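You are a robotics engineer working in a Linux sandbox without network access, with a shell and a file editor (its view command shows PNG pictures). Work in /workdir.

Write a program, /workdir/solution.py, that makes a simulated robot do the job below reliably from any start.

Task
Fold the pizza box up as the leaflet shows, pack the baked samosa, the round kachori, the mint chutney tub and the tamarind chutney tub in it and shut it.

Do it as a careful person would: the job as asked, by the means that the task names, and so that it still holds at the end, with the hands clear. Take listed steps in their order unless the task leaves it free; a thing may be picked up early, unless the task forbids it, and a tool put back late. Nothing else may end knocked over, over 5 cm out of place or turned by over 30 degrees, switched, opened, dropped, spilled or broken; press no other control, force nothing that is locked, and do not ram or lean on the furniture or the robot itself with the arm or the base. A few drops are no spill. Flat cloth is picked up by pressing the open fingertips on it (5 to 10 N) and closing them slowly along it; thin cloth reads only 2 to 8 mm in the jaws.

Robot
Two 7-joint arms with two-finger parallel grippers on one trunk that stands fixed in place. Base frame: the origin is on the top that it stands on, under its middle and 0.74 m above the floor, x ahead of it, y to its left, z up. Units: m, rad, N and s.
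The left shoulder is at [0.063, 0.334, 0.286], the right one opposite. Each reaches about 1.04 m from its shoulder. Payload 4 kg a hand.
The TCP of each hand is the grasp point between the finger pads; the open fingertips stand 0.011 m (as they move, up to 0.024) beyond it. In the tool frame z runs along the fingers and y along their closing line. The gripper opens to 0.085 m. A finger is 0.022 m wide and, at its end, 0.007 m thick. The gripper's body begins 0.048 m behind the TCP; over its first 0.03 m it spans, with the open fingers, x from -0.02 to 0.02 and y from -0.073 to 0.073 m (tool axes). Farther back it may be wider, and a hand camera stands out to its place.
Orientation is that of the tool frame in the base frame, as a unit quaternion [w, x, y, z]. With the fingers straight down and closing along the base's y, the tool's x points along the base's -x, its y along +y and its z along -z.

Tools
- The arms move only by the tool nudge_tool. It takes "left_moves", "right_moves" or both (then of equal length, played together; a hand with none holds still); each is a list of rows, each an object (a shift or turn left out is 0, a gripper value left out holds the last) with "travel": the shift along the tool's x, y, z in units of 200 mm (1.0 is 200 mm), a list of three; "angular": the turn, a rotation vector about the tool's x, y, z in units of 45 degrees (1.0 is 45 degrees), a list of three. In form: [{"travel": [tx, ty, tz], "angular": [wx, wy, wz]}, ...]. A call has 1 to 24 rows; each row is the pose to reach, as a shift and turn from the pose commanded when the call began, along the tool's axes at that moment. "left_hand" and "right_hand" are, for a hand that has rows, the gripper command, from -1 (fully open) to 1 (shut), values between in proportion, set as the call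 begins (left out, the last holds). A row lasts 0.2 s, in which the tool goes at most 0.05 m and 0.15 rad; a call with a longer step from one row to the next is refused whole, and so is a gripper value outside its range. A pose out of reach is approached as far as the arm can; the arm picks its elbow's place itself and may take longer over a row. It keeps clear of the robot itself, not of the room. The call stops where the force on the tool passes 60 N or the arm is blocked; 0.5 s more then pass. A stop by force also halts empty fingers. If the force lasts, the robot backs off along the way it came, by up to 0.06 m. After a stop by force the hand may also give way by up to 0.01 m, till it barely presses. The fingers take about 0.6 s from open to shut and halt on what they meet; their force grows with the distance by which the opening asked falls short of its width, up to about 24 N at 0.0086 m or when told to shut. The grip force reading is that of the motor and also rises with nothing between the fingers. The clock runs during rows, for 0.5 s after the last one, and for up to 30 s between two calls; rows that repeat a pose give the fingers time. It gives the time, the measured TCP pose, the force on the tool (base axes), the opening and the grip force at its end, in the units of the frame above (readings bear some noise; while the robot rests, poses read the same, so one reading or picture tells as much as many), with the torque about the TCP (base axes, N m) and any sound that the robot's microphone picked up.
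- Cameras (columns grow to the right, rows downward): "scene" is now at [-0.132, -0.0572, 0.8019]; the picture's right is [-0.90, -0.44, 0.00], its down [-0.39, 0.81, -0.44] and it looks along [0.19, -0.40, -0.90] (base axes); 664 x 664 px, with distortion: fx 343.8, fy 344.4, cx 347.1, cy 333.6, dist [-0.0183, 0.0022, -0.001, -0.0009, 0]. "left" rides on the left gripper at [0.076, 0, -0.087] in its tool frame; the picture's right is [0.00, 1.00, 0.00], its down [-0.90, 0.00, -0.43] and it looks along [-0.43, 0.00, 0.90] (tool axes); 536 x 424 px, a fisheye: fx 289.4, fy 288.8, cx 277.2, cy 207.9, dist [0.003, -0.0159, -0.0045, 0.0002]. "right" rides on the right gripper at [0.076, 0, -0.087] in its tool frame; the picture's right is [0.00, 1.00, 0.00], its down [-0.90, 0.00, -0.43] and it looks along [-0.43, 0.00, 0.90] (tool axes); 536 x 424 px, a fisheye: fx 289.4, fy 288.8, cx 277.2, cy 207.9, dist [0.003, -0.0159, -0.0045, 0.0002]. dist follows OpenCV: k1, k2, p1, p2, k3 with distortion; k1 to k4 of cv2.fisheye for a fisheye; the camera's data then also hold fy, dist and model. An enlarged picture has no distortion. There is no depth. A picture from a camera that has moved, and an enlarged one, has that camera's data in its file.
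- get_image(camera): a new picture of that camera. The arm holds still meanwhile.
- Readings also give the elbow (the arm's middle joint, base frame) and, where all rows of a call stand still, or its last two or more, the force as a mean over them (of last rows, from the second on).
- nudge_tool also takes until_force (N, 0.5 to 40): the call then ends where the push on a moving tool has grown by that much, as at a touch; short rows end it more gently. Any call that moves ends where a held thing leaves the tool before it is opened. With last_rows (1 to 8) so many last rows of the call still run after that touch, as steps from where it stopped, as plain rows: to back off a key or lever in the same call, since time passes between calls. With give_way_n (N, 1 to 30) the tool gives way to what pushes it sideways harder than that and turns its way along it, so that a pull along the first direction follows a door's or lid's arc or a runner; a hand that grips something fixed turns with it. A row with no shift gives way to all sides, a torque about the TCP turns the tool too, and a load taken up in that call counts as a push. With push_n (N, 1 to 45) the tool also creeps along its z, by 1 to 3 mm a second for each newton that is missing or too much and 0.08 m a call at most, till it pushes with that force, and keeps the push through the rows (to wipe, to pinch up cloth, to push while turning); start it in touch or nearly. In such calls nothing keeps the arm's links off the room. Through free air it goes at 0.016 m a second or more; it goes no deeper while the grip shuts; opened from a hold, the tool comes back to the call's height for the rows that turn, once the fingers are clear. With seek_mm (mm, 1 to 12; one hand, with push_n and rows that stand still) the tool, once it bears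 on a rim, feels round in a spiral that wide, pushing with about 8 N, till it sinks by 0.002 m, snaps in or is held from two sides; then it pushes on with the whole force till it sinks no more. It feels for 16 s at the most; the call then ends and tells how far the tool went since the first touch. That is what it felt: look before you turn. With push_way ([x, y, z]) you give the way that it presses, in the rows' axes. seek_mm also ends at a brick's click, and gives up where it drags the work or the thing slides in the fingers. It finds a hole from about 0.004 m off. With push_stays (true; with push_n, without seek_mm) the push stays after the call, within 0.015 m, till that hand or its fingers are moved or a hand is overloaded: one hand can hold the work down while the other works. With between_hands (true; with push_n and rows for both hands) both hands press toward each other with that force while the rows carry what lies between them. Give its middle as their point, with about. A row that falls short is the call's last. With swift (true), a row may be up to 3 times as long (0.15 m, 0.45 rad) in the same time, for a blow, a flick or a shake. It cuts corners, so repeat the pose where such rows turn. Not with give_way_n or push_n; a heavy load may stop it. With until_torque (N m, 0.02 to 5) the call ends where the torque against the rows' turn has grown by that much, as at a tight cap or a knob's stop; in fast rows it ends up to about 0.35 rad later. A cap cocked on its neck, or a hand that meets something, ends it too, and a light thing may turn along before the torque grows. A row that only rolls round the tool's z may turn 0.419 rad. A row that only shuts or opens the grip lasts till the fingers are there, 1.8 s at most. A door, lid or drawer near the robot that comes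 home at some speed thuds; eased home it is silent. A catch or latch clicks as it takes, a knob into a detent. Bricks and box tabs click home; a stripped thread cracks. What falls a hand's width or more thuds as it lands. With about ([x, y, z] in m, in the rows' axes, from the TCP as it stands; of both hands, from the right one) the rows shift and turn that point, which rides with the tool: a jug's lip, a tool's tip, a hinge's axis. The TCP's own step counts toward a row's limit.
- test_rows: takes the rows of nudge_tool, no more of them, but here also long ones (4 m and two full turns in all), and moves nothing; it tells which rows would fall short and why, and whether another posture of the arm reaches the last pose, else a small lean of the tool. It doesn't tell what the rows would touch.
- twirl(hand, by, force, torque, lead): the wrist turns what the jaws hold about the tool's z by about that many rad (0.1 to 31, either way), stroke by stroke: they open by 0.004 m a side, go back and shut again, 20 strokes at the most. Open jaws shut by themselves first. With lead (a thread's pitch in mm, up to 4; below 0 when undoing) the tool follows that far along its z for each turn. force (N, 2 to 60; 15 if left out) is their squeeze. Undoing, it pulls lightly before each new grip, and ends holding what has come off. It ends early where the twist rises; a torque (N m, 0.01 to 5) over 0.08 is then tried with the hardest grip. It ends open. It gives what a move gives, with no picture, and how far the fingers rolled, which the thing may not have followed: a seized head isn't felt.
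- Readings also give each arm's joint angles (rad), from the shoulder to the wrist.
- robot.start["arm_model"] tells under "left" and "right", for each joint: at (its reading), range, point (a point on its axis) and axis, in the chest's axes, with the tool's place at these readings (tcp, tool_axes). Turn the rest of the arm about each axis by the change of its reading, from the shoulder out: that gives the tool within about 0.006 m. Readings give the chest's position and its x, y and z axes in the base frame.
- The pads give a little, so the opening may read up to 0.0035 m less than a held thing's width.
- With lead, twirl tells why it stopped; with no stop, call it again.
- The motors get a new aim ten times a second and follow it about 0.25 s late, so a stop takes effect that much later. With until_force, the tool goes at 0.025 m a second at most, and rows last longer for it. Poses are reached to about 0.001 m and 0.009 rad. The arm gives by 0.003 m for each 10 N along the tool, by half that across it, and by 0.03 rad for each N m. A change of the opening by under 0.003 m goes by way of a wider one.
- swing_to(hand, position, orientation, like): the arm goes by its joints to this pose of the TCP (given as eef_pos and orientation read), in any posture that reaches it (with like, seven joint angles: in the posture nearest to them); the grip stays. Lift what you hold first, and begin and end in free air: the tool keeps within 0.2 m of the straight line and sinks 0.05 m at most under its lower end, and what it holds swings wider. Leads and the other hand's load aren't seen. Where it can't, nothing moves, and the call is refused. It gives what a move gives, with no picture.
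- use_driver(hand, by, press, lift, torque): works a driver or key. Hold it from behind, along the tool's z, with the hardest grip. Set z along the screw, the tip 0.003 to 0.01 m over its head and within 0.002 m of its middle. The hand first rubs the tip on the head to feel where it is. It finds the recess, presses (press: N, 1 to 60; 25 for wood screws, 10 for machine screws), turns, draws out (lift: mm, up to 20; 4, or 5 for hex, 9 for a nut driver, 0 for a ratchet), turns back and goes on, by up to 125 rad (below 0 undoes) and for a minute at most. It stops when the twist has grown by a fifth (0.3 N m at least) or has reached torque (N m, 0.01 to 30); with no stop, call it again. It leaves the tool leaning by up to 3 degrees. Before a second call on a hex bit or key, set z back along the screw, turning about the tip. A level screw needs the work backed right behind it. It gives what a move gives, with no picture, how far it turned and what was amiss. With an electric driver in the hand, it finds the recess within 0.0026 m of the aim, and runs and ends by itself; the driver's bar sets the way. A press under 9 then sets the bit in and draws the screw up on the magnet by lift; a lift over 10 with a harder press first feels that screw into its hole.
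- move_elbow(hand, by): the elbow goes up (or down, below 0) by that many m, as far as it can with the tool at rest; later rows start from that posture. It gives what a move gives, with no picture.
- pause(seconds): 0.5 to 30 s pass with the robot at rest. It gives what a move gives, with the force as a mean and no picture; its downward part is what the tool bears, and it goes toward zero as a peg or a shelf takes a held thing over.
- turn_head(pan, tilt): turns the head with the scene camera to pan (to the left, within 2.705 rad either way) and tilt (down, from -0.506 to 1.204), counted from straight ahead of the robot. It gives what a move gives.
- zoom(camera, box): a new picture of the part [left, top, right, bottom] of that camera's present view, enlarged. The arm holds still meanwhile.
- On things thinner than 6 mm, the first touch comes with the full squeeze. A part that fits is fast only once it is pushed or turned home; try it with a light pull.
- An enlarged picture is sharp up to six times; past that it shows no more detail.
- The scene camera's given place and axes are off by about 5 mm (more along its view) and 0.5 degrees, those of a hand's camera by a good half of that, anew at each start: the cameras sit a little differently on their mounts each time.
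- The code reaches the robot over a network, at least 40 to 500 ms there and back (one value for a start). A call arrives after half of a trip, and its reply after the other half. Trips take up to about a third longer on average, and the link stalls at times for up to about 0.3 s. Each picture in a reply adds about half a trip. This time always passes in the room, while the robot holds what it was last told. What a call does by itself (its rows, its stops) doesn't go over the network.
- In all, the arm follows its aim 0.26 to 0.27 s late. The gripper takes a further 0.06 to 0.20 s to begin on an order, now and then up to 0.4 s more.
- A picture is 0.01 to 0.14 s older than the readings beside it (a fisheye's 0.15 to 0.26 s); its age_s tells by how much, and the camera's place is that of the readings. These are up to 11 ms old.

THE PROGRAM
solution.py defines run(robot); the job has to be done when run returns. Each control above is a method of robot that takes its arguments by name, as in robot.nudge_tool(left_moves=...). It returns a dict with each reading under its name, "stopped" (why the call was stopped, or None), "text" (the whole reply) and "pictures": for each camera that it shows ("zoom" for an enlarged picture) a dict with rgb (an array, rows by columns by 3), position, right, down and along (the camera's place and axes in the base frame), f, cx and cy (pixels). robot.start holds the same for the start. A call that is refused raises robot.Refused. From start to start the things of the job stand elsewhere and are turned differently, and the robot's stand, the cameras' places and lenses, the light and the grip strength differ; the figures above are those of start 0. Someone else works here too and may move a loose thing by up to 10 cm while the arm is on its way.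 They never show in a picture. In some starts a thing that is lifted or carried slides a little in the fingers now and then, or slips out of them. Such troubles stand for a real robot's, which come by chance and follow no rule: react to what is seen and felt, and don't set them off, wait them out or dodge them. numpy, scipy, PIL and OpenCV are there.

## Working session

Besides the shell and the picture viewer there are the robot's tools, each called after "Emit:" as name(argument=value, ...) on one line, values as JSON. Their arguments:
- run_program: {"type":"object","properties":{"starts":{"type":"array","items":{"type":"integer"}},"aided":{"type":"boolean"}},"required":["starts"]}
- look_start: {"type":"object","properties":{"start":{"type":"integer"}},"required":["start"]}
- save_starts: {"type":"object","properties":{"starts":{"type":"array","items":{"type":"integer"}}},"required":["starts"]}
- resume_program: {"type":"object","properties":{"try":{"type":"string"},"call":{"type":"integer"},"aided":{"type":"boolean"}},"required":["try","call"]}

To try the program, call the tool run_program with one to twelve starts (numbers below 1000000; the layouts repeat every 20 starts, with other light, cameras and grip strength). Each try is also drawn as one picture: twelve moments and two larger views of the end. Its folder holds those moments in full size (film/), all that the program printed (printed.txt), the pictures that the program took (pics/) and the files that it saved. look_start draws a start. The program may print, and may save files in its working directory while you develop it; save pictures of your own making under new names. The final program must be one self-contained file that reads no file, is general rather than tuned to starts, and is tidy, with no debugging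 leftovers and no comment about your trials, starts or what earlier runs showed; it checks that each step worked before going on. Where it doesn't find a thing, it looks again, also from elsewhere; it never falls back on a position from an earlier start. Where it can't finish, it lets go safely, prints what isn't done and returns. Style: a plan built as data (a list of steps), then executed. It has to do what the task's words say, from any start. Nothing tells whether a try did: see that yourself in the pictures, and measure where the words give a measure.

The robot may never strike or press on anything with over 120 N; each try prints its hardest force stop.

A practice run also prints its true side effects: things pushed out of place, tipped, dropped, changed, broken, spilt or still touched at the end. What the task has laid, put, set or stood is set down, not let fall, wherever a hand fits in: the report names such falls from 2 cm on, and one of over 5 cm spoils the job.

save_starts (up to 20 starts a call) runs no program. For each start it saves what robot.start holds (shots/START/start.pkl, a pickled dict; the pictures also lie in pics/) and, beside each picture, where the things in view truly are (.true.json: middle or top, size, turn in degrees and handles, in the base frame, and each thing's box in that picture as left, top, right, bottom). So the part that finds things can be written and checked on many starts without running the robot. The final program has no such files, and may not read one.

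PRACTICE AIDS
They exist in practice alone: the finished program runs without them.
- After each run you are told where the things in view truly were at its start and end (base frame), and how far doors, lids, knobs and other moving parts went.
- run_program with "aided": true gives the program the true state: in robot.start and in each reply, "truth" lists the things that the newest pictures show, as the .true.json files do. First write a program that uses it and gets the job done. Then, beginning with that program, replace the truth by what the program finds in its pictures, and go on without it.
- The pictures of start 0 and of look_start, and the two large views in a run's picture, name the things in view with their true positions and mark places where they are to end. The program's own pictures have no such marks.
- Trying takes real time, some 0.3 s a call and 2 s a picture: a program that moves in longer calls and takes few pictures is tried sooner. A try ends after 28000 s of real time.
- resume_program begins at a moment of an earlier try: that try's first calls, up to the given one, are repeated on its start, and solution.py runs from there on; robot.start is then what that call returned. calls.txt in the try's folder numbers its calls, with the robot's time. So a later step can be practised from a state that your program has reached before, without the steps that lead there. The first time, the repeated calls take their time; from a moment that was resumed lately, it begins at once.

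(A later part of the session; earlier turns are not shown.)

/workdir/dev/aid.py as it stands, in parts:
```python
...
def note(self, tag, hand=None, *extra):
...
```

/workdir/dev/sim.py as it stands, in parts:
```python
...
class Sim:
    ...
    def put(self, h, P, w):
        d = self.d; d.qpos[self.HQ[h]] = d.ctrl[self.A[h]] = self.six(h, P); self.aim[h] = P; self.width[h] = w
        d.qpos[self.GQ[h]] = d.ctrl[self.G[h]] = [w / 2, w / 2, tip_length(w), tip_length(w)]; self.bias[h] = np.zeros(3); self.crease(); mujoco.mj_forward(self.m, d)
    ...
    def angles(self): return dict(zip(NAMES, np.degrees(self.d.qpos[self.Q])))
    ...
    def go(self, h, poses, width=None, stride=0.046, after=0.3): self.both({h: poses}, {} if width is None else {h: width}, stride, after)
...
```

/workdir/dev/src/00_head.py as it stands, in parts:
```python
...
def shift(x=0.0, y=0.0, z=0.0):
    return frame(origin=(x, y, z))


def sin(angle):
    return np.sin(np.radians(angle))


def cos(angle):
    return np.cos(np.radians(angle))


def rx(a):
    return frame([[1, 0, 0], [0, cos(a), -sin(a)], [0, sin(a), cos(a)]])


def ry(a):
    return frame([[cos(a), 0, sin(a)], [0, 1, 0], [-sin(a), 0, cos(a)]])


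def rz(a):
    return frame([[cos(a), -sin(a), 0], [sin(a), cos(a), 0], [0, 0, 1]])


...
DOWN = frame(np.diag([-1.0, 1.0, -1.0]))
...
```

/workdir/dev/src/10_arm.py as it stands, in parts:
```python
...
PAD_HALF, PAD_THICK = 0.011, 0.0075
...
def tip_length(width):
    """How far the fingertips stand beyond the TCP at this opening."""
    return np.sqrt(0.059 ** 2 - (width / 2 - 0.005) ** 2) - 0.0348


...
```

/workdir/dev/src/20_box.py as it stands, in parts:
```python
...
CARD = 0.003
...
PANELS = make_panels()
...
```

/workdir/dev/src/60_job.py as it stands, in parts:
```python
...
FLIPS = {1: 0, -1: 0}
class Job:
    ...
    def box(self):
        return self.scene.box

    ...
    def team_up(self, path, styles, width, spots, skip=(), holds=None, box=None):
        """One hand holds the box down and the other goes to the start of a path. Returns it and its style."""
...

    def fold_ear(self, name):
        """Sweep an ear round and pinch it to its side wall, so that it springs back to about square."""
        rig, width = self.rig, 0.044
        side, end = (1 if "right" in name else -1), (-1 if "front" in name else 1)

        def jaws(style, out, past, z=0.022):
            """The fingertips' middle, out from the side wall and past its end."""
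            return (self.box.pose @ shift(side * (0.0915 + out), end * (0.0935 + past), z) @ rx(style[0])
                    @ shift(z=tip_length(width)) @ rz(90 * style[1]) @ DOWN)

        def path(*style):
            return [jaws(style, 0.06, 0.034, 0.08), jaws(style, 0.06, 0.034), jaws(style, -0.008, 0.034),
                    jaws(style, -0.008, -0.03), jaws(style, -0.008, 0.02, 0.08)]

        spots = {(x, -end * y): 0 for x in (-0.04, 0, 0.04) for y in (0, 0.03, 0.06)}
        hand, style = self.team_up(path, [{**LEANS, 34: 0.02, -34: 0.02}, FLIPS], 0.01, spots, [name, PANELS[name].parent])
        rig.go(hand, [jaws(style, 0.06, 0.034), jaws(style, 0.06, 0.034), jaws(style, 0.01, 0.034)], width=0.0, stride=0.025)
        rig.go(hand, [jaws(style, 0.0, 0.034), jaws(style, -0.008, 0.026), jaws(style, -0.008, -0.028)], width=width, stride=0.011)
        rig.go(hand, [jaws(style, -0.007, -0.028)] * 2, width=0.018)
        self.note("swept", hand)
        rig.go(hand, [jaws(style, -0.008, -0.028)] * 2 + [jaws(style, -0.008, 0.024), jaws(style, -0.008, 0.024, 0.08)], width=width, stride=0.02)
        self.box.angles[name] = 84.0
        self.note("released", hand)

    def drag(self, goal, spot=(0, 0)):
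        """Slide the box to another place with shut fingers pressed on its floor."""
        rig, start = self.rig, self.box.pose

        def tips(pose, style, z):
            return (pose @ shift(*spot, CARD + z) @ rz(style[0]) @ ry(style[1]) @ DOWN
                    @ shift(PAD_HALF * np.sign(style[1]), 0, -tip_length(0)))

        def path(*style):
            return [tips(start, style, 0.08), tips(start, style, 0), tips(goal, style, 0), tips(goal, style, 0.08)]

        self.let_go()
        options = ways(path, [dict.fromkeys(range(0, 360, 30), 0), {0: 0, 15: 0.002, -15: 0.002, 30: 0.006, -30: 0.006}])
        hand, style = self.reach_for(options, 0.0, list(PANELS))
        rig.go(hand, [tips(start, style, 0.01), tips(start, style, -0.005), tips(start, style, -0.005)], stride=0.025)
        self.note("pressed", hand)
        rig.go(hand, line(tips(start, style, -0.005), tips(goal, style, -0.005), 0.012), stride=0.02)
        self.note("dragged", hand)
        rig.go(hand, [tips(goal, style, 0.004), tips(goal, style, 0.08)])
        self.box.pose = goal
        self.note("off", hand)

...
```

```bash
cd /workdir; cat dev/aid.py dev/truescene.py dev/e8.py dev/e9.py dev/x.sh dev/fake.py; cat dev/sim.py; cat dev/t9.py dev/t8.py dev/cma.py
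```

```text
# ---------------------------------------------------------------- development only
import time
np.set_printoptions(precision=4, suppress=True, linewidth=220)
SHORT = {"left lid wing": "left wing", "right lid wing": "right wing", "lid flap": "flap"}
TRUTH = {}


def absorb(reply):
    for thing in reply.get("truth") or []:
        TRUTH[thing["name"]] = thing


def true_box():
    b = TRUTH["pizza box"]
    return Box(shift(*b["centre"][:2]) @ rz(b["yaw"]),
               {SHORT.get(n[10:], n[10:]): t["now"] for n, t in TRUTH.items() if n.startswith("pizza box ") and "now" in t})


def brief(name):
    return "".join(word[0] for word in name.split())


def note(self, tag, hand=None, *extra):
    if hand:
        absorb(self.rig.robot.get_image(camera=hand))
    b, t = true_box(), TRUTH["pizza box"]
    text = " ".join(f"{brief(n)}={a:.0f}" for n, a in b.angles.items() if abs(a) > 1.5)
    off = inv(shift(*self.box.pose[:2, 3]) @ rz(heading(self.box.pose))) @ b.pose
    line_ = f"{self.rig.reading['time_s']:.0f}s {tag}: {text} | off {off[:2,3]*1000} {heading(off):.1f} tilt {t['tilt']}"
    if hand:
        line_ += f" F {(b.pose[:3,:3].T @ self.rig.force(hand)).round(1)} H {self.rig.force(OTHER[hand])[2]} w {self.rig.opening(hand)}"
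    print(line_, *[np.round(e, 4) for e in extra], self.rig.heard)
    self.rig.heard = ""


Job.note = note
_team = Job.team_up


def team(self, *a, **k):
    t0 = time.process_time()
    r = _team(self, *a, **k)
    p = inv(self.box.pose) @ self.rig.pose(self.holder)
    print("  team", r, "holder", place(p, (0, 0, 0.024)).round(3), (-p[:3, 2]).round(2), "cpu %.1f" % (time.process_time() - t0))
    return r


Job.team_up = team
_call = Rig.call
COUNT = [0]


def call(self, tool, **k):
    t0 = time.time()
    r = _call(self, tool, **k)
    hand = k.get("hand") or ("left" if "left_moves" in k else "right")
    B = true_box().pose if "pizza box" in TRUTH else np.eye(4)
    p = inv(B) @ self.pose(hand)
    with open("log.txt", "a") as f:
        print(f"{self.reading['time_s']:.1f} rt{time.time()-t0:.1f} {tool[:5]} {hand[0]} n{len(k.get(hand+'_moves',[]))} {k.get('until_force','')}",
              "tip", (1000 * place(p, (0, 0, tip_length(self.opening(hand))))).round(1), "F", (B[:3, :3].T @ self.force(hand)).round(1),
              "O", (B[:3, :3].T @ self.force(OTHER[hand])).round(1), "w", self.opening(hand), "q", self.joints(hand).round(2), (r or "")[:70], file=f)
        extra = [l for l in self.reading["text"].splitlines() if not l.startswith(("left_", "right_", "time_s", "chest", "head"))]
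        extra = [l for l in extra if "joints allow" not in l]
        if extra: print("      ", " / ".join(extra)[:400], file=f)
    return r


Rig.call = call

ARM_MODEL = {'left': {'at': [0.47909, 0.54873, 1.05086, 1.37811, -0.47194, 1.47952, -2.59391], 'range': [[-3.05433, 3.05433], [-2.19911, 2.19911], [-3.05433, 3.05433], [0.03491, 2.53073], [-3.05433, 3.05433], [-2.04204, 2.04204], [-3.05433, 3.05433]], 'point': [[0.06, 0.33, -0.1283], [0.0625, 0.3348, 0.0], [0.1628, 0.2899, 0.1795], [0.2629, 0.2343, 0.3562], [0.4429, 0.3373, 0.3343], [0.5331, 0.3921, 0.3247], [0.5332, 0.3919, 0.1572]], 'axis': [[0.0, 0.0, -1.0], [0.4609, 0.8875, 0.0], [0.4628, -0.2404, 0.8532], [-0.4282, 0.7822, 0.4526], [0.8504, 0.5182, -0.0909], [-0.5203, 0.854, -0.0002], [0.0004, 0.0, -1.0]], 'slides': [False, False, False, False, False, False, False], 'tcp': [0.5333, 0.3919, 0.0152], 'tool_axes': [[-1.0, 0.0004, -0.0004], [0.0004, 1.0, 0.0], [0.0004, 0.0, -1.0]]}, 'right': {'at': [0.74613, 0.37001, -0.05742, 1.53135, 0.02147, 1.24058, 2.3349], 'range': [[-3.05433, 3.05433], [-2.19911, 2.19911], [-3.05433, 3.05433], [0.03491, 2.53073], [-3.05433, 3.05433], [-2.04204, 2.04204], [-3.05433, 3.05433]], 'point': [[0.06, -0.33, -0.1283], [0.0636, -0.3339, 0.0], [0.1238, -0.287, 0.1962], [0.1751, -0.2309, 0.3925], [0.307, -0.0841, 0.3251], [0.3762, -0.0116, 0.2908], [0.3761, -0.0114, 0.1233]], 'axis': [[0.0, 0.0, 1.0], [-0.6788, 0.7343, 0.0], [-0.2655, -0.2454, -0.9323], [-0.7169, 0.6969, 0.0207], [-0.6546, -0.6831, 0.324], [-0.7219, 0.692, 0.0003], [0.0001, -0.0004, 1.0]], 'slides': [False, False, False, False, False, False, False], 'tcp': [0.3761, -0.0114, -0.0188], 'tool_axes': [[-1.0, 0.0002, 0.0001], [0.0002, 1.0, 0.0004], [-0.0001, 0.0004, -1.0]]}}
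_init = Rig.__init__


def init(self, robot):
    if "arm_model" not in robot.start:
        robot.start["arm_model"] = ARM_MODEL
        print("resumed")
    _init(self, robot)
    self.width = {hand: min(OPEN, self.opening(hand)) for hand in HANDS}


Rig.__init__ = init


class Scene:
    def __init__(self, rig):
        absorb(rig.robot.start)
        for cam in ("scene", "left", "right"):
            if len(TRUTH) < 99: absorb(rig.robot.get_image(camera=cam))
        self.box = true_box()
        pts = [t["centre"] for n, t in TRUTH.items() if not n.startswith("pizza box") and "centre" in t and t["size"][0] < 0.1]
        self.pts = np.array(pts + [(9, 9, 9)])

    def distance(self, points, skip=()):
        return norm(points[..., None, :] - self.pts, axis=-1).min(-1) - 0.033


def run(robot):
    job = Job(robot)
    def do(f, *a):
        print("--", f.__name__, *[x for x in a if isinstance(x, str)])
        f(*a)
        job.scene.box = true_box()
    try:
        do(job.drag, shift(0.347, -0.237) @ rz(heading(job.box.pose)))
        for n in ("right side", "left side"):
            do(job.fold_side, n)
        do(job.carry_box, shift(0.344, -0.237))
        for n in ("right back ear", "left back ear", "left front ear", "right front ear"):
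            do(job.fold_ear, n)
        do(job.roll_front)
    except Failed as e:
        print("FAILED", e)
    job.let_go()
    job.note("end", "right")


def margins(job):
    rig = job.rig
    def probe(tag, hand, goal):
        rows = np.array(line(rig.aim[hand], goal, 0.03))[-200:]
        rows = rows[np.unique(np.linspace(0, len(rows) - 1, 24).round().astype(int))]
        steps = inv(rig.aim[hand]) @ rows
        r = rig.robot.test_rows(**{hand + "_moves": [dict(travel=(t[:3, 3] / 0.2).tolist(), angular=(vector_of(t[:3, :3]) / (np.pi / 4)).tolist()) for t in steps]})
        q, e, m = rig.arms[hand].follow(rig.joints(hand), rows[None])
        B = rig.arms[hand].balls(rows, e[0], rig.width[hand]); O = rig.balls(OTHER[hand])
        g = lambda a, b: (gaps(a, b[None])[:, 0] * 1000).round().astype(int)
        print(tag, r["text"][:500])
        for n, a, b in (("hand-hand", B[:, :19], O[:19]), ("hand-arm", B[:, :19], O[19:]), ("arm-hand", B[:, 19:], O[:19]), ("arm-arm", B[:, 19:], O[19:]), ("trunk", B[:, :-2], TRUNK), ("stub", B[:, :-2], rig.arms[OTHER[hand]].stub), ("own", B[:, :-10], rig.arms[hand].stub)):
            if g(a, b).min() < 60: print("   ", n, g(a, b))
    for hand, goal in (("right", shift(0.45, -0.32, 0.2) @ rz(-90) @ DOWN), ("left", shift(0.3, -0.05, 0.2) @ rz(90) @ DOWN)):
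        for moves, _, _ in job.planner.approach(hand, [goal], 0.0):
            job.travel(moves, {hand: 0.0}); break
        else: print("no route", hand)
    job.lift_elbow("right")
    L = rig.aim["left"]
    probe("to hand", "left", shift(0.15, -0.27) @ L)
    probe("to upper", "left", shift(-0.1, -0.25) @ L)
    probe("to base", "left", shift(-0.18, -0.23, -0.15) @ L)
    probe("to trunk", "left", shift(-0.32, 0.04, -0.1) @ L)
    probe("own base", "right", shift(-0.33, -0.0, -0.17) @ rig.aim["right"])


def run(robot):
    job = Job(robot)
    def do(f, *a):
        print("--", f.__name__, *[x for x in a if isinstance(x, str)])
        f(*a)
        job.scene.box = true_box()
    try:
        job.rig.move("right", [raised(job.rig.aim["right"], 0.10)]); job.rig.aim["right"] = job.rig.pose("right")
        try: margins(job)
        except Exception as e: print(repr(e))
        for n in ("left front ear", "right front ear"):
            do(job.fold_ear, n)
        do(job.roll_front)
    except Failed as e:
        print("FAILED", e)
    job.let_go()
    job.note("end", "right")
#!/bin/bash
# dev/x.sh files... : experiment build
cd /workdir; cat dev/src/[0-6]*.py "$@" > solution.py; python3 -m py_compile solution.py
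# kinematic stand-in for the robot: checks code paths and planning without the simulator
import pickle, json, glob, sys, re
import numpy as np
class Fake:
    class Refused(Exception): pass
    def __init__(s, S, start):
        s.S=S; s.start=pickle.load(open(f'/workdir/shots/{start}/start.pkl','rb')); s.r=dict(s.start); s.rows=0
        s.truth=[t for f in glob.glob(f'/workdir/shots/{start}/pics/*.true.json') for t in json.load(open(f))['things']]
        s.start['truth']=s.truth; s.rig=S['Rig'](s); s.aim=dict(s.rig.aim); s.q={h:s.rig.joints(h) for h in S['HANDS']}
        for h in s.q: s.set(h,s.aim[h])
        s.start=dict(s.r,truth=s.truth)
    def set(s,h,P):
        S=s.S;arm=s.rig.arms[h]
        q,e,m=arm.follow(s.q[h],np.array([[P,P]]));s.q[h]=q[0,-1];s.aim[h]=P
        if m[0,-1]>0.006: print('   fake: miss',h,m[0,-1].round(3),s.q[h].round(2))
        x,y,z,w=S['Rotation'].from_matrix(P[:3,:3]).as_quat()
        s.r.update({h+'_eef_pos':list(P[:3,3]),h+'_orientation':[w,x,y,z],h+'_joint angles':list(s.q[h]),h+'_elbow':list(e[0,-1])})
    def nudge_tool(s,**k):
        S=s.S;stopped=None
        for h in S['HANDS']:
            rows=k.get(h+'_moves')
            if not rows: continue
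            assert len(rows)<=24
            A=s.aim[h];last=A
            if 'until_force' in k: rows=rows[:max(1,int(len(rows)*0.55))];stopped="changed by as much as was asked; row's line"
            for r in rows:
                P=A@S['frame'](S['turn_of'](np.array(r['angular'])*np.pi/4),np.array(r['travel'])*0.2)
                D=np.linalg.inv(last)@P
                assert np.linalg.norm(D[:3,3])<=0.0501 and np.linalg.norm(S['vector_of'](D[:3,:3]))<=0.1501,(D,)
                s.set(h,P);last=P;s.r['time_s']+=0.2
            s.r[h+'_ft_force']=[0,0,30.]
        s.r['time_s']+=0.8
        return dict(s.r,stopped=stopped,text='')
    def move_elbow(s,hand,by):
        arm=s.rig.arms[hand];P=s.aim[hand];q=s.q[hand]
        for i in range(60):
            pose,pts,ax=arm.forward(q[None]);J=np.concatenate([np.cross(ax[0],pose[0,:3,3]-pts[0]),ax[0]],1).T
            n=np.linalg.svd(J)[2][-1];dz=np.cross(ax[0,:3],pts[0,3]-pts[0,:3])[:,2]@n[:3]
            q=arm.follow(q+np.clip(dz*3,-0.05,0.05)*n,np.array([[P]]))[0][0,0]
        s.q[hand]=q;s.set(hand,P);s.r['time_s']+=2
        return dict(s.r,stopped=None,text='')
    def pause(s,seconds): return dict(s.r,stopped=None,text='')
    def get_image(s,camera): return dict(truth=s.truth,pictures={camera:s.start['pictures'][camera]})
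if __name__=='__main__':
    src=open('/workdir/solution.py').read().replace('job.scene.box = true_box()','pass').replace('> 2.5:','> -99:').replace('< 0.08 / reach','< -99')
    S={};exec(src,S)
    S['Job'].note=lambda *a:None
    for st in sys.argv[1:]:
        S['TRUTH'].clear();f=Fake(S,st);print('start',st)
        try: S['run'](f)
        except S['Failed'] as e: print('FAILED',e)
        print('time',f.r['time_s'])
# my own rough MuJoCo model of the card and two floating hands, for trying out strokes
import glob, numpy as np, mujoco, cv2
from scipy.spatial import ConvexHull
S = {}
exec("".join(open(f).read() for f in sorted(glob.glob('/workdir/dev/src/[0-2]*.py'))), S)
globals().update({k: v for k, v in S.items() if not k.startswith('__')})
np.set_printoptions(precision=3, suppress=True, linewidth=200)
def s(v): return " ".join("%.6g" % x for x in np.ravel(v))
def quat(P):
    x, y, z, w = Rotation.from_matrix(P[:3, :3]).as_quat(); return s([w, x, y, z])
NAMES = [n for n in PANELS if n != "floor"]
def brief(n): return "".join(w[0] for w in n.split()) if n != "flap" else "fl"
ITEMS = dict(a=(0.028, 0.0135), b=(0.028, 0.013), c=(0.024, 0.016), d=(0.024, 0.016))
SOFT = [.005, .95, .99]
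def make(mu, pad_mu, fixed, items, edge):
    assets = []
    def mesh(name, v): assets.append(f'<mesh name="{name}" vertex="{s(v)}"/>'); return f'type="mesh" mesh="{name}"'
    def body(n):
        p = PANELS[n]; v = [(x, y, z) for x, y in p.outline for z in (-CARD / 2, CARD / 2)]
        o = p.outline
        if len(o) == 4 and abs(o[0, 1] - o[1, 1]) < 1e-9: g = f'type="box" pos="{s(list((o.min(0)+o.max(0))/2)+[0])}" size="{s(list((o.max(0)-o.min(0))/2)+[CARD/2])}"'
        else: g = mesh(brief(n), v)
        j = ('' if fixed == 2 else '<freejoint name="box"/>') if n == "floor" else f'<joint name="{n}" axis="0 -1 0" range="-172 172" armature="{2e-5 if "ear" in n else 6e-5}" damping="{.001 if "ear" in n else .004}" solreflimit=".004 1" solreffriction=".004 1" solimpfriction=".99 .999 .001"/>'
        return (f'<body name="{n}" pos="{s(p.crease[:3,3])}" quat="{quat(p.crease)}">{j}<geom name="{n}" {g} density="{170*(250 if n=="floor" and fixed else 1)}" friction="{mu}" {'contype="0" conaffinity="0"' if fixed == 2 and ("back" in n or "wing" in n or n in ("lid", "flap")) else ""}/>'
                + "".join(body(c) for c in PANELS if PANELS[c].parent == n) + '</body>')
    hands = acts = eq = ""
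    for h in HANDS:
        fing = ""
        for sg, t in ((1, "p"), (-1, "m")):
            fol = [(x, sg * y, z) for x in (-.0115, .0115) for y, z in ((.004, -.020), (.009, -.020), (.004, -.040), (.018, -.035), (.012, -.066), (.040, -.046), (.040, -.062))]
            fing += f'''<body name="{h}{t}"><joint name="{h}{t}y" type="slide" axis="0 {sg} 0" armature="1" damping="250"/><joint name="{h}{t}z" type="slide" axis="0 0 1" armature="1"/>
              <geom name="{h}{t}pad" class="h" type="box" size=".011 .00375 .01875" pos="0 {sg*.00375} -.01875" priority="1" friction="{pad_mu}"/>
              <geom name="{h}{t}fol" class="h" {mesh(h+t, fol)}/><geom name="{h}{t}cou" class="h" type="box" size=".0135 .008 .02" pos="0 {sg*.036} -.078"/></body>'''
            acts += f'<position name="{h}{t}y" joint="{h}{t}y" kp="5600" forcerange="-24 24"/><position name="{h}{t}z" joint="{h}{t}z" kp="50000" kv="300"/>'
        eq += f'<joint joint1="{h}py" joint2="{h}my" solref=".004 1"/>'
        js = "".join(f'<joint name="{h}{i}" type="slide" axis="{s(np.eye(3)[i])}" frictionloss="1.0" armature="3" solimpfriction=".99 .999 .001"/>' for i in range(3)) + "".join(f'<joint name="{h}{3+i}" axis="{s(np.eye(3)[2-i])}" armature=".03"/>' for i in range(3))
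        acts += "".join(f'<position name="{h}{i}" joint="{h}{i}" kp="{2100 if i<3 else 33}" kv="{160 if i<3 else 2}"/>' for i in range(6))
        hands += f'''<body name="{h}0" gravcomp="1">{js}<inertial pos="0 0 0" mass=".01" diaginertia="1e-5 1e-5 1e-5"/><body name="{h}" quat="{quat(DOWN)}">
          <geom name="{h}body" class="h" type="box" size=".03 .0375 .04" pos="0 0 -.088"/><geom name="{h}wrist" class="h" type="box" size=".04 .04 .08" pos="0 0 -.2"/>
          <geom name="{h}cam" class="h" type="box" size=".014 .02 .015" pos=".076 0 -.1"/>{fing}</body></body>'''
    food = "".join(f'<body name="{n}" pos="{.035*(1 if i%2 else -1)} {.035*(1 if i//2 else -1)} {z+.0031}"><freejoint/><geom name="{n}" type="box" size="{r*.85} {r*.85} {z}" mass="{items/4}" friction=".6"/></body>' for i, (n, (r, z)) in enumerate(ITEMS.items())) if items else ""
    box = body("floor")
    return f'''<mujoco><option timestep=".001" integrator="implicitfast" cone="elliptic" impratio="10"/>
    <default><geom solref="{SOFT[0]} 1" solimp="{SOFT[1]} {SOFT[2]} .001"/><default class="h"><geom mass="1e-4" contype="2" conaffinity="1" friction=".5"/></default></default>
    <asset>{"".join(assets)}</asset><worldbody><geom name="table" type="plane" size="1 1 .1" friction=".38" priority="2"/>{box}{food}{hands}</worldbody>
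    <contact>{"".join(f'<exclude body1="floor" body2="{n}"/>' for n in PANELS if PANELS[n].parent == "floor")}</contact><equality>{eq}</equality><actuator>{acts}</actuator></mujoco>'''

class Sim:
    def __init__(m_, rest={}, mu=0.5, pad_mu=0.8, fixed=False, items=0, err=0.0, seed=0, My=0.2, band=0.008, now={}, locked=False, edge=None):
        self = m_
        self.m = m = mujoco.MjModel.from_xml_string(make(mu, pad_mu, fixed, items, edge)); self.d = d = mujoco.MjData(m)
        self.rng = np.random.default_rng(seed); self.err = err
        self.J = np.array([m.joint(n).id for n in NAMES]); self.Q = m.jnt_qposadr[self.J]
        self.My = np.array([My / 4 if "ear" in n else My for n in NAMES])
        m.dof_frictionloss[m.jnt_dofadr[self.J]] = band * self.My / 0.2
        self.rest = np.array([rest.get(n, 0.) for n in NAMES])
        self.peak = np.where(self.rest != 0, np.sign(self.rest) * (abs(self.rest) / .53 + 10), 20.)
        d.qpos[self.Q] = np.radians([now.get(n, r) for n, r in zip(NAMES, self.rest)])
        self.locked = locked; self.aim = {}; self.width = {}; self.film = []; self.t = 0; self.fmax = 0; self.bias = {h: np.zeros(3) for h in HANDS}
        self.A = {h: [m.actuator(f"{h}{i}").id for i in range(6)] for h in HANDS}
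        self.HQ = {h: [m.joint(f"{h}{i}").qposadr[0] for i in range(6)] for h in HANDS}
        self.G = {h: [m.actuator(f"{h}{t}").id for t in ("py", "my", "pz", "mz")] for h in HANDS}
        self.GQ = {h: [m.joint(f"{h}{t}").qposadr[0] for t in ("py", "my", "pz", "mz")] for h in HANDS}
        self.put("left", shift(-.5, 0, .5) @ DOWN, 0); self.put("right", shift(.5, 0, .5) @ DOWN, 0)
    def six(self, h, P, near=None):
        e = Rotation.from_matrix(P[:3, :3] @ DOWN[:3, :3]).as_euler("ZYX")
        if near is not None: e[0] = near[3] + (e[0] - near[3] + np.pi) % (2 * np.pi) - np.pi
        return np.r_[P[:3, 3], e]
    def put(self, h, P, w):
        d = self.d; d.qpos[self.HQ[h]] = d.ctrl[self.A[h]] = self.six(h, P); self.aim[h] = P; self.width[h] = w
        d.qpos[self.GQ[h]] = d.ctrl[self.G[h]] = [w / 2, w / 2, tip_length(w), tip_length(w)]; self.bias[h] = np.zeros(3); self.crease(); mujoco.mj_forward(self.m, d)
    def crease(self):
        m, d = self.m, self.d; a = np.degrees(d.qpos[self.Q])
        k = self.My / np.maximum(abs(self.peak - self.rest), 20)
        fwd = (abs(a) > abs(self.peak)) & (abs(k * (a - self.rest)) > self.My)
        self.peak = np.where(fwd, a, self.peak); self.rest = np.where(fwd, np.sign(a) * np.minimum(.53 * (abs(a) - 10), abs(a) - 20), self.rest)
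        back = ~fwd & (abs(k * (a - self.rest)) > self.My * 1.001)
        self.rest = np.where(back, a - np.sign(a - self.rest) * self.My / k, self.rest)
        m.jnt_stiffness[self.J] = np.degrees(self.My / np.maximum(abs(self.peak - self.rest), 20)); m.qpos_spring[self.Q] = np.radians(self.rest)
        if not self.locked and abs(a[0] - 90) < 6 and abs(a[:3].sum() - 270) < 12:
            tip = place(inv(self.body("floor")) @ self.body("inner wall"), (0.049, 0, 0))
            if abs(tip[1] + .0898) < .002: self.locked = True
        if self.locked: m.jnt_stiffness[self.J[:3]] = 10; m.qpos_spring[self.Q[:3]] = np.pi / 2
    def body(self, n):
        b = self.d.body(n); return frame(b.xmat.reshape(3, 3), b.xpos)
    def pose(self, h): return self.body(h)
    def opening(self, h): return self.d.qpos[self.GQ[h][:2]].sum()
    def force(self, h):
        f = np.zeros(3); c6 = np.zeros(6)
        for i, c in enumerate(self.d.contact):
            for g, sg in ((c.geom1, -1), (c.geom2, 1)):
                if self.m.geom(g).name.startswith(h) and " " not in self.m.geom(g).name:
                    mujoco.mj_contactForce(self.m, self.d, i, c6); f += sg * c.frame.reshape(3, 3).T @ c6[:3]
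        return f
    def touching(self, least=1.0):
        out = {}; c6 = np.zeros(6)
        for i, c in enumerate(self.d.contact):
            mujoco.mj_contactForce(self.m, self.d, i, c6); k = "/".join(brief(n) if " " in n else n for n in (self.m.geom(c.geom1).name, self.m.geom(c.geom2).name))
            out[k] = out.get(k, 0) + c6[0]
        return " ".join(f"{k}:{v:.0f}" for k, v in out.items() if v > least)
    @property
    def angles(self): return dict(zip(NAMES, np.degrees(self.d.qpos[self.Q])))
    def box(self): return Box(self.body("floor") @ shift(z=-CARD / 2), self.angles)
    def both(self, paths, widths={}, stride=0.046, after=0.3):
        rows = {h: through(self.aim[h], p, stride) for h, p in paths.items()}; d = self.d
        self.width.update(widths)
        for h in rows: self.bias[h] = 0.6 * self.bias[h] + 0.8 * self.rng.normal(0, self.err, 3)
        for i in range(max(map(len, rows.values())) + 1):
            a = {h: d.ctrl[self.A[h]].copy() for h in rows}; last = i == max(map(len, rows.values()))
            b = {h: self.six(h, shift(*self.bias[h]) @ r[min(i, len(r) - 1)], a[h]) for h, r in rows.items()}
            n = int(after * 100) if last else 20
            for k in range(n):
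                for h in rows: d.ctrl[self.A[h]] = a[h] + (b[h] - a[h]) * (k + 1) / n
                for h in HANDS:
                    w = self.width[h]; g = d.ctrl[self.G[h][0]]; g += np.clip((w / 2 if w > 0 else -.005) - g, -.0007, .0007)
                    o = max(self.opening(h), 0); d.ctrl[self.G[h]] = [max(g, 0) if o < .001 else g] * 2 + [tip_length(o)] * 2
                self.crease(); mujoco.mj_step(self.m, d, 10)
            self.fmax = max([self.fmax] + [norm(self.force(h)) for h in rows])
        for h, r in rows.items(): self.aim[h] = r[-1]
    def go(self, h, poses, width=None, stride=0.046, after=0.3): self.both({h: poses}, {} if width is None else {h: width}, stride, after)
    def text(self, only=None): return " ".join(f"{brief(n)}={a:.0f}" for n, a in self.angles.items() if abs(a) > 1.5 and (only is None or brief(n) in only.split())) + " LOCK" * self.locked
    def note(self, tag, h=None, only=None):
        print(tag, self.text(only), *(["F", self.force(h).round(1)] if h else []), "|", self.touching()); self.snap(tag)
    def snap(self, tag):
        m, d = self.m, self.d; faces = []
        for g in range(1, m.ngeom):
            if m.geom_type[g] == 6: v = np.array([(x, y, z) for x in (-1, 1) for y in (-1, 1) for z in (-1, 1)]) * m.geom_size[g]
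            else: i = m.geom_dataid[g]; v = m.mesh_vert[m.mesh_vertadr[i]:m.mesh_vertadr[i] + m.mesh_vertnum[i]]
            n = m.geom(g).name
            faces.append((v @ d.geom_xmat[g].reshape(3, 3).T + d.geom_xpos[g], (0, 0, 200) if "ear" in n else (0, 150, 0) if "wing" in n else (200, 0, 200) if "side" in n else (0, 90, 160) if n in PANELS else (200, 120, 0) if n.startswith("left") else (60, 60, 60)))
        self.film.append((tag, faces))
    def save(self, views=((90, 0),), centre=(0, 0, .05), span=.3, size=330, cols=4):
        ims = []
        for tag, faces in self.film:
            for az, el in views:
                r, u = np.array([cos(az), sin(az), 0]), np.array([-sin(az) * sin(el), cos(az) * sin(el), cos(el)])
                im = np.full((size, size, 3), 255, np.uint8)
                for v, col in faces:
                    p = np.c_[(v - centre) @ r, -(v - centre) @ u] / span * size + size / 2
                    cv2.polylines(im, [cv2.convexHull((p * 16).astype(np.int32))], True, col, 1, cv2.LINE_AA, 4)
                cv2.putText(im, str(tag), (3, 12), 0, .45, (0, 0, 0)); im[-1] = im[:, -1] = 128; ims.append(im)
        ims += [ims[0] * 0 + 255] * (-len(ims) % cols)
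        cv2.imwrite('/workdir/my/a.png', np.vstack([np.hstack(ims[i:i + cols]) for i in range(0, len(ims), cols)]))
def poker(spot, lean=0, stoop=0, flip=1):
    return (spot @ rx(lean) @ ry(-stoop) @ shift(PAD_HALF, PAD_THICK * np.sign(lean), tip_length(0)) @ rz(90 + 90 * flip) @ DOWN)
def back_face(crease, u, z, width, lean=0, stoop=0, flip=1):
    return (crease @ shift(u, 0, z) @ rx(lean) @ ry(-stoop) @ shift(width / 2 + PAD_THICK, PAD_HALF * np.sign(lean), tip_length(width)) @ rz(90 * flip) @ DOWN)
B0 = Box(np.eye(4))
from sim import *
def jaws(out,past,z,lean,side=-1,end=-1,w=.044):
    return shift(side*(.0915+out),end*(.0935+past),z)@rx(lean)@shift(z=tip_length(w))@rz(90)@DOWN
for lean in (0,34,-34):
 for z in (.022,.008):
  for sd in (82,88,94):
    s=Sim(fixed=True,mu=.65,pad_mu=.65,rest={"left side":sd,"left front ear":-43,"left back ear":83}); zz=z+(.011*abs(sin(lean)) if z<.02 else 0)
    J=lambda o,p: jaws(o,p,zz,lean)
    s.put("right",J(.06,.034),0); s.go("right",[J(.01,.034)],stride=.025); a=s.text("ls lfe")
    s.go("right",[J(0,.034),J(-.008,.026),J(-.008,-.028)],width=.044,stride=.011); print(lean,z,sd,"|",a,"|",s.text("ls lfe"),"fmax",s.fmax.round(0))
from t2 import *
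import sys,pickle
from cma import cma
P=[on(a,.037) for a in ((75,10,10),(92,14,14),(93,32,16),(84,55,18),(80,75,18),(84,88,20))]+[on(a,.037)-(.022,0) for a in ((88,90,35),(89,90,55),(90,90,75),(90,90,90),(90,90,97))]
X0=np.array(P)*1000
def run(x,seed,show=False,side=None,mu=None):
    r=np.random.default_rng(seed); sd=side or r.uniform(82,88)
    s=start(sd,x[-1]+r.uniform(-4,4),mu=mu or r.uniform(.55,.8),pad_mu=r.uniform(.65,.9),err=.001,seed=seed,My=r.uniform(.17,.23),now={"front wall":50,"wall top":8,"inner wall":8})
    s.put("right",f(*on((49,8,8),.04)),0)
    P=x[:-1].reshape(-1,2)/1000; off=r.normal(0,.001,2)
    if show:
        for p in P: s.go("right",[f(*p+off)],after=.05,stride=.03); s.note(np.round(p*1000),"right",O)
    else: s.go("right",[f(*p+off) for p in P],stride=.03)
    a=s.angles; tip=place(s.body("inner wall"),(.0485,0,0))
    c=0 if s.locked else 10+min(norm(tip[1:]-(-.0898,.004))*300,15)+abs(a["wall top"]-90)*.2+abs(a["front wall"]-90)*.2+max(a["right front ear"]-93,0)*.3
    return c+max(s.fmax-12,0)*.3,s
def cost(x,g): return np.mean([run(x,g*10+k)[0] for k in range(4)])+max(x[-1]-92,0)+max(66-x[-1],0)
if __name__=="__main__":
    x=np.r_[X0.ravel(),80]
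    if len(sys.argv)>1: x=cma(cost,x,3.5,float(sys.argv[1]),lam=24); pickle.dump(x,open("/tmp/x8.pkl","wb"))
    print(x.round(0).tolist())
    for side in (79,82,85,88): print(side,[(int(s.locked),int(s.fmax)) for c,s in (run(x,1000+k,side=side) for k in range(12))])
    c,s=run(x,5,True,85,.7); s.save(centre=(0,-.10,.05),span=.18,cols=5,size=280)
import numpy as np, time
from multiprocessing import Pool
def cma(f, x0, sd, seconds, lam=20, seed=0, every=10):
    rng=np.random.default_rng(seed); x0=np.array(x0,float); sd=np.ones(len(x0))*sd; n=len(x0); m=np.zeros(n); sig=1.; mu=lam//2
    w=np.log(mu+.5)-np.log(np.arange(1,mu+1)); w/=w.sum(); me=1/(w**2).sum()
    cc=(4+me/n)/(n+4+2*me/n); cs=(me+2)/(n+me+5); c1=2/((n+1.3)**2+me); cm=min(1-c1,2*(me-2+1/me)/((n+2)**2+me)); ds=1+cs
    pc=np.zeros(n); ps=np.zeros(n); C=np.eye(n); t0=time.time(); g=0
    with Pool(2) as P:
        while time.time()-t0<seconds:
            D,B=np.linalg.eigh(C); D=np.sqrt(np.maximum(D,1e-9)); z=rng.normal(size=(lam,n)); y=z*D@B.T
            v=np.array(P.starmap(f,[(x0+sd*(m+sig*yi),g) for yi in y])); i=np.argsort(v)[:mu]; yw=w@y[i]; m=m+sig*yw
            ps=(1-cs)*ps+np.sqrt(cs*(2-cs)*me)*(B@(w@z[i])); pc=(1-cc)*pc+np.sqrt(cc*(2-cc)*me)*yw
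            C=(1-c1-cm)*C+c1*np.outer(pc,pc)+cm*(y[i].T*w)@y[i]; sig*=np.exp(cs/ds*(np.linalg.norm(ps)/np.sqrt(n)-1)); sig=max(sig,.3); g+=1
            if g%every==0: print(g,"best %.1f med %.1f sig %.2f"%(v.min(),np.median(v),sig),flush=True)
    return x0+sd*m
```

View /workdir/my/leaf.png

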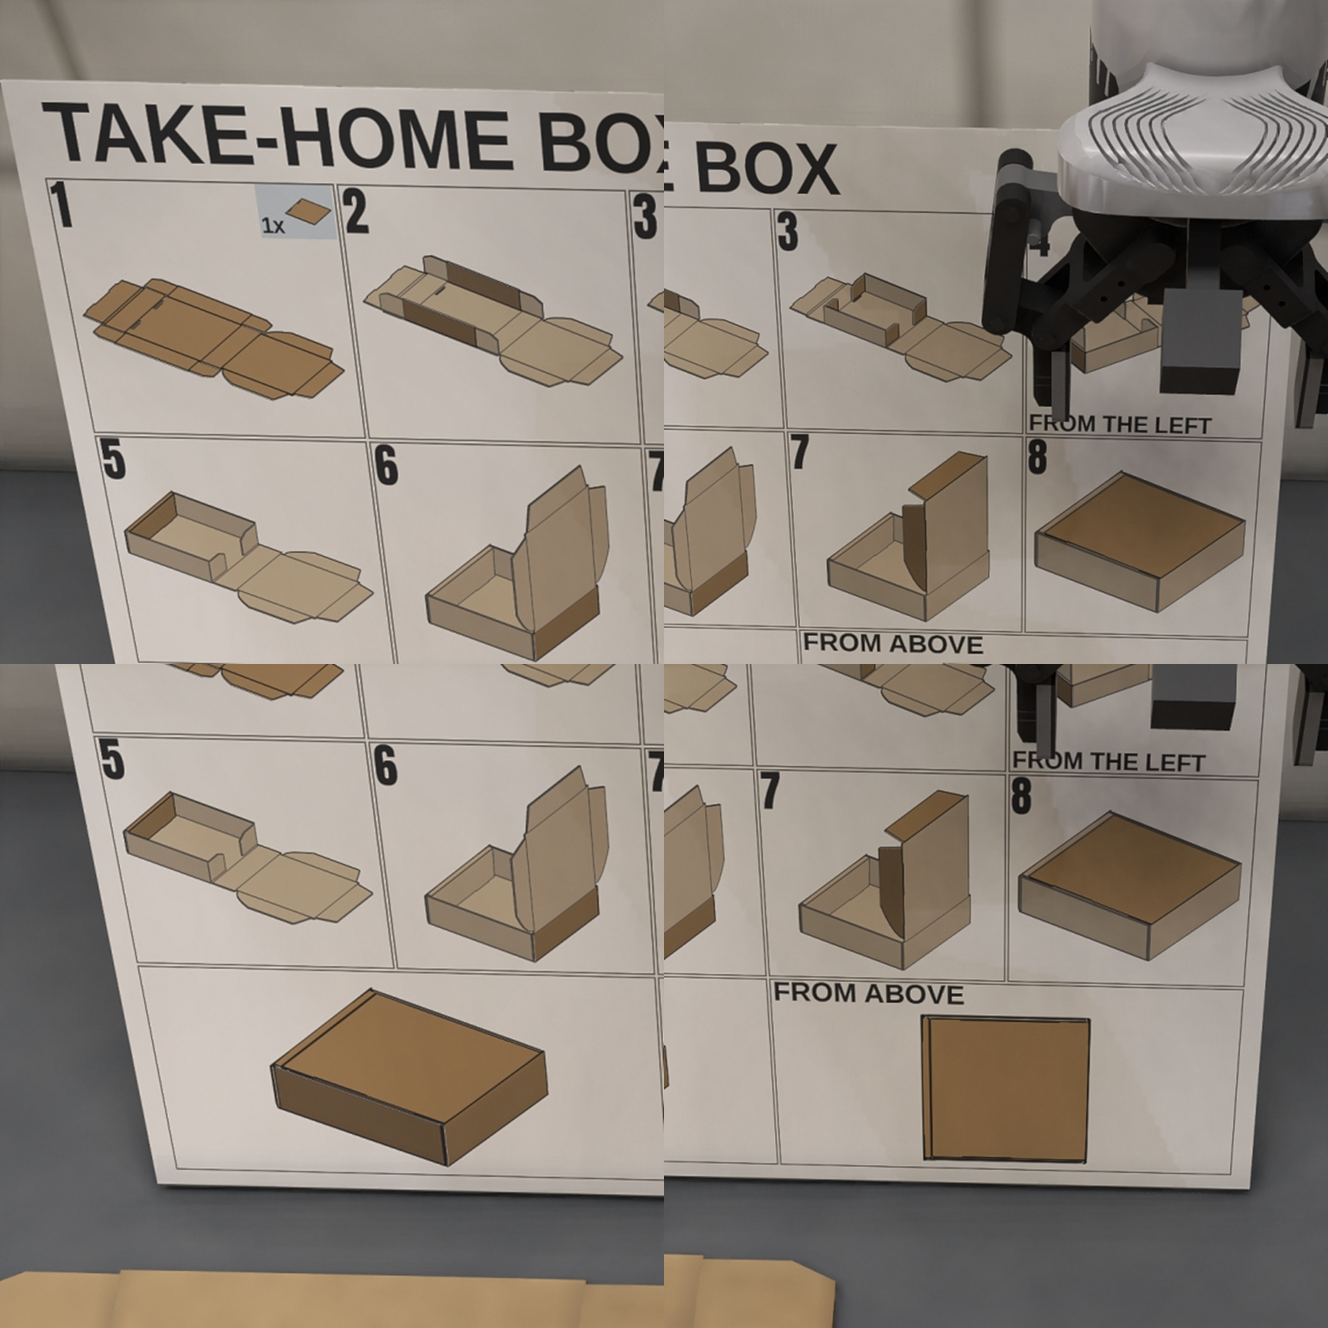

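View /workdir/my/layouts.png

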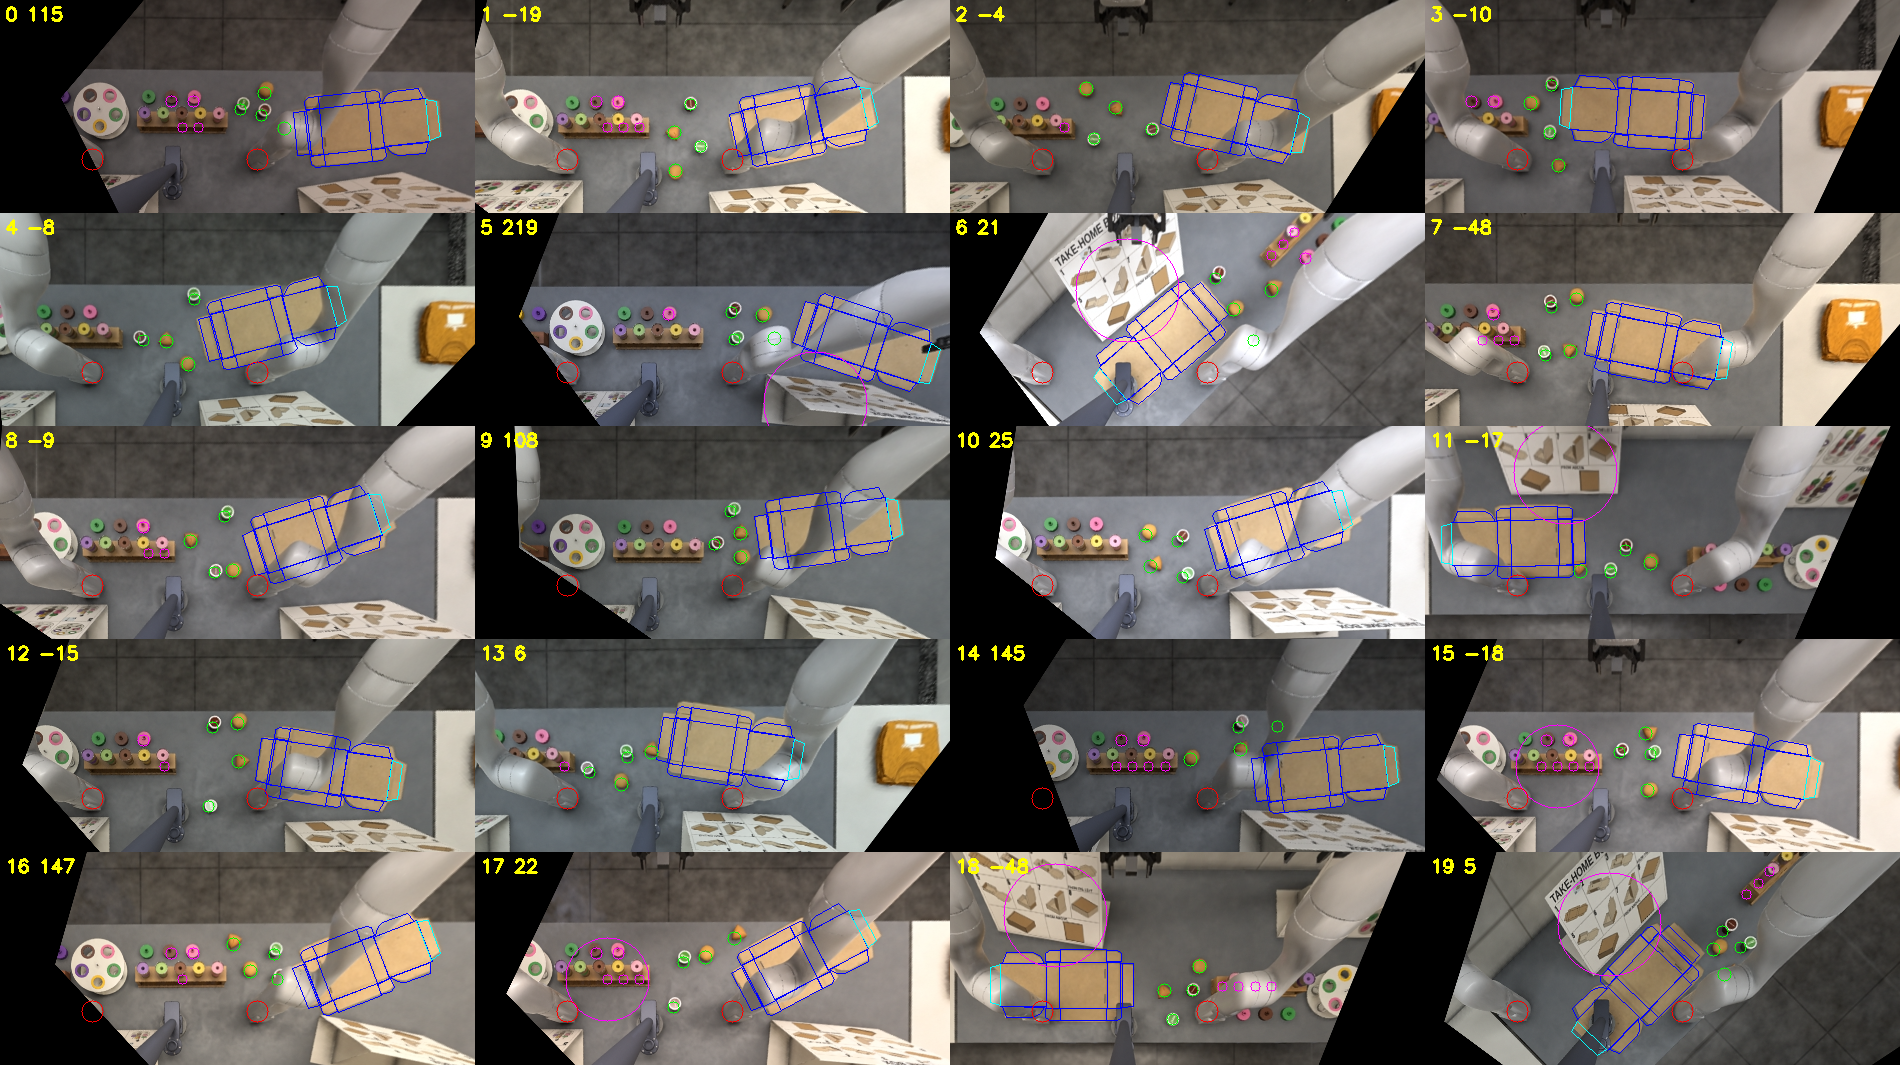

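```bash
cd /workdir/dev; cat > t10.py <<'E'
from sim import *
import sys
def fing(a,lean,out,r=.038,z=.006,side=-1,end=-1,lo=-40,hi=150,off=np.zeros(3)):
    d=np.array([-side*sin(a),end*cos(a),0]); n=np.array([side*cos(a),end*sin(a),0])
    y=np.clip(a,lo,hi)
    R=rx(-end*lean)@ry(side*out)@rz(side*end*y)@DOWN
    low=abs(R[2,0])*PAD_HALF+abs(R[2,1])*PAD_THICK
    ext=abs(R[:3,0]@n)*PAD_HALF+abs(R[:3,1]@n)*PAD_THICK
    return shift(*(off+np.array([side*.0915,end*.0935,z+low])+r*d+(ext+.0015)*n))@R@shift(z=-tip_length(0))
if __name__=="__main__":
  for lo,hi in ((-40,150),(0,120)):
    for lean,out in ((0,0),(15,0),(30,0),(-12,0),(0,12),(0,-12),(20,-12)):
      res=[]
      for k,sd in enumerate((82,88,94,98)):
        s=Sim(fixed=True,mu=.7,pad_mu=.7,err=.001,seed=k,rest={"left side":sd,"left front ear":-43,"left back ear":83})
        F=lambda a,**k: fing(a,lean,out,lo=lo,hi=hi,**k)
        s.put("right",F(-65,r=.046),0); s.go("right",[F(-50,r=.043)]+[F(a) for a in range(-35,161,15)],stride=.02); a=s.angles
        s.go("right",[F(a) for a in range(145,60,-15)]+[F(65,z=.08)]); b=s.angles
        res.append("%3.0f/%3.0f>%3.0f/%3.0f f%2.0f"%(a["left side"],a["left front ear"],b["left side"],b["left front ear"],s.fmax))
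      print(lo,hi,lean,out,"|"," | ".join(res))
E
time python3 t10.py
```

```text
-40 150 0 0 |  84/157> 85/ 80 f 2 |  85/157> 85/ 80 f 3 |  85/156> 90/ 79 f 4 |  88/152> 90/ 94 f 3
-40 150 15 0 |  80/155> 80/ 80 f 2 |  85/157> 85/ 81 f 2 |  86/156> 90/ 81 f 2 |  90/153> 90/ 94 f 2
-40 150 30 0 |  77/154> 79/ 79 f 2 |  89/157> 85/ 81 f 2 |  86/156> 90/ 80 f 2 |  88/153> 90/ 94 f 2
-40 150 -12 0 |  80/156> 79/ 79 f19 |  80/157> 85/ 80 f22 |  81/156> 90/ 79 f20 |  82/153> 90/ 85 f18
-40 150 0 12 |  73/155> 80/ 79 f 8 |  73/155> 85/ 80 f10 |  74/154> 90/ 77 f10 |  77/151> 90/ 90 f 7
-40 150 0 -12 |  81/164> 81/ 85 f16 |  87/166> 85/ 85 f19 |  90/167> 90/ 86 f16 |  90/167> 90/ 92 f11
-40 150 20 -12 |  74/153> 83/ 78 f 6 |  78/154> 86/ 79 f 6 |  82/154> 90/ 80 f 5 |  84/152> 90/ 94 f 5
0 120 0 0 |  68/150> 79/ 77 f13 |  70/146> 85/ 75 f11 |  72/143> 90/ 73 f16 |  72/145> 90/ 91 f15
0 120 15 0 |  72/154> 79/ 79 f 4 |  71/155> 85/ 79 f 3 |  72/154> 90/ 79 f11 |  74/151> 90/ 94 f17
0 120 30 0 |  76/153> 79/ 79 f 3 |  76/153> 85/ 79 f 4 |  77/153> 90/ 79 f 5 |  82/150> 90/ 93 f 7
0 120 -12 0 |  67/150> 79/ 76 f22 |  69/149> 85/ 76 f21 |  71/153> 90/ 79 f22 |  74/164> 90/ 90 f21
0 120 0 12 |  76/127> 81/ 64 f16 |  78/126> 85/ 64 f17 |  80/125> 90/ 63 f16 |  80/125> 90/ 63 f16
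0 120 0 -12 |  79/162> 81/ 83 f12 |  79/162> 85/ 83 f14 |  79/161> 90/ 83 f13 |  80/160> 90/ 95 f13
0 120 20 -12 |  79/156> 81/ 80 f 2 |  83/156> 86/ 80 f 3 |  85/156> 90/ 81 f 3 |  88/154> 90/ 94 f 2
real	1m19.908s
user	1m19.698s
sys	0m0.093s
```

```bash
cd /workdir; python3 - <<'E'
import re
p='dev/src/60_job.py'; s=open(p).read()
a=s.index('    def fold_ear'); b=s.index('    def drag')
s=s[:a]+'''    def fold_ear(self, name):
        """Sweep an ear round almost to its side wall, so that it springs back to about square.

        The fingertip keeps low and turns with the ear: a higher push would tip the wall and jam the ear.
        """
        side, end = (1 if "right" in name else -1), (-1 if "front" in name else 1)

        def finger(style, angle, radius=0.038, z=0.007):
            (lean, inward), flip = style
            along, normal = np.array([-side * sin(angle), end * cos(angle), 0]), np.array([side * cos(angle), end * sin(angle), 0])
            turn = rx(-end * lean) @ ry(-side * inward) @ rz(side * end * np.clip(angle, -25, 140) + 90 + 90 * flip) @ DOWN
            depth, low = np.abs(np.array([normal, (0, 0, 1)]) @ turn[:3, :2]) @ (PAD_HALF, PAD_THICK)
            tip = (side * 0.0915, end * 0.0935, z + low) + radius * along + (depth + CARD / 2) * normal
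            return self.box.pose @ shift(*tip) @ turn @ shift(z=-tip_length(0))

        def path(*style):
            return ([finger(style, -68, 0.05, 0.08), finger(style, -68, 0.05)]
                    + [finger(style, a) for a in (0, 60, 120, 162)] + [finger(style, 60, z=0.08)])

        spots = {(x, -end * y): 0 for x in (-0.04, 0, 0.04) for y in (0, 0.03, 0.06)}
        leans = {(0, 0): 0.004, (10, 0): 0, (20, 0): 0, (30, 0): 0.004, (20, 10): 0.008, (30, 10): 0.008}
        hand, style = self.team_up(path, [leans, FLIPS], 0.0, spots, [name, PANELS[name].parent])
        self.rig.go(hand, [finger(style, -68, 0.05), finger(style, -50, 0.044)] + [finger(style, a) for a in range(-34, 163, 14)], stride=0.03)
        self.note("swept", hand)
        self.rig.go(hand, [finger(style, a) for a in range(146, 60, -14)] + [finger(style, 60, z=0.08)], stride=0.03)
        self.box.angles[name] = 84.0
        self.note("released", hand)

'''+s[b:]
open(p,'w').write(s)
E
dev/x.sh dev/aid.py dev/truescene.py dev/e8.py; cd /tmp; time python3 /workdir/dev/fake.py 3
```

```text
start 3
-- drag
-- fold_side right side
  team ('right', (0, 0, 0, 1)) holder [-0.035 -0.008 -0.004] [-0.23  0.39  0.89] cpu 1.8
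FAILED the panel's edge was not felt
time 40.8
real	0m4.318s
user	0m6.366s
sys	0m0.309s
```

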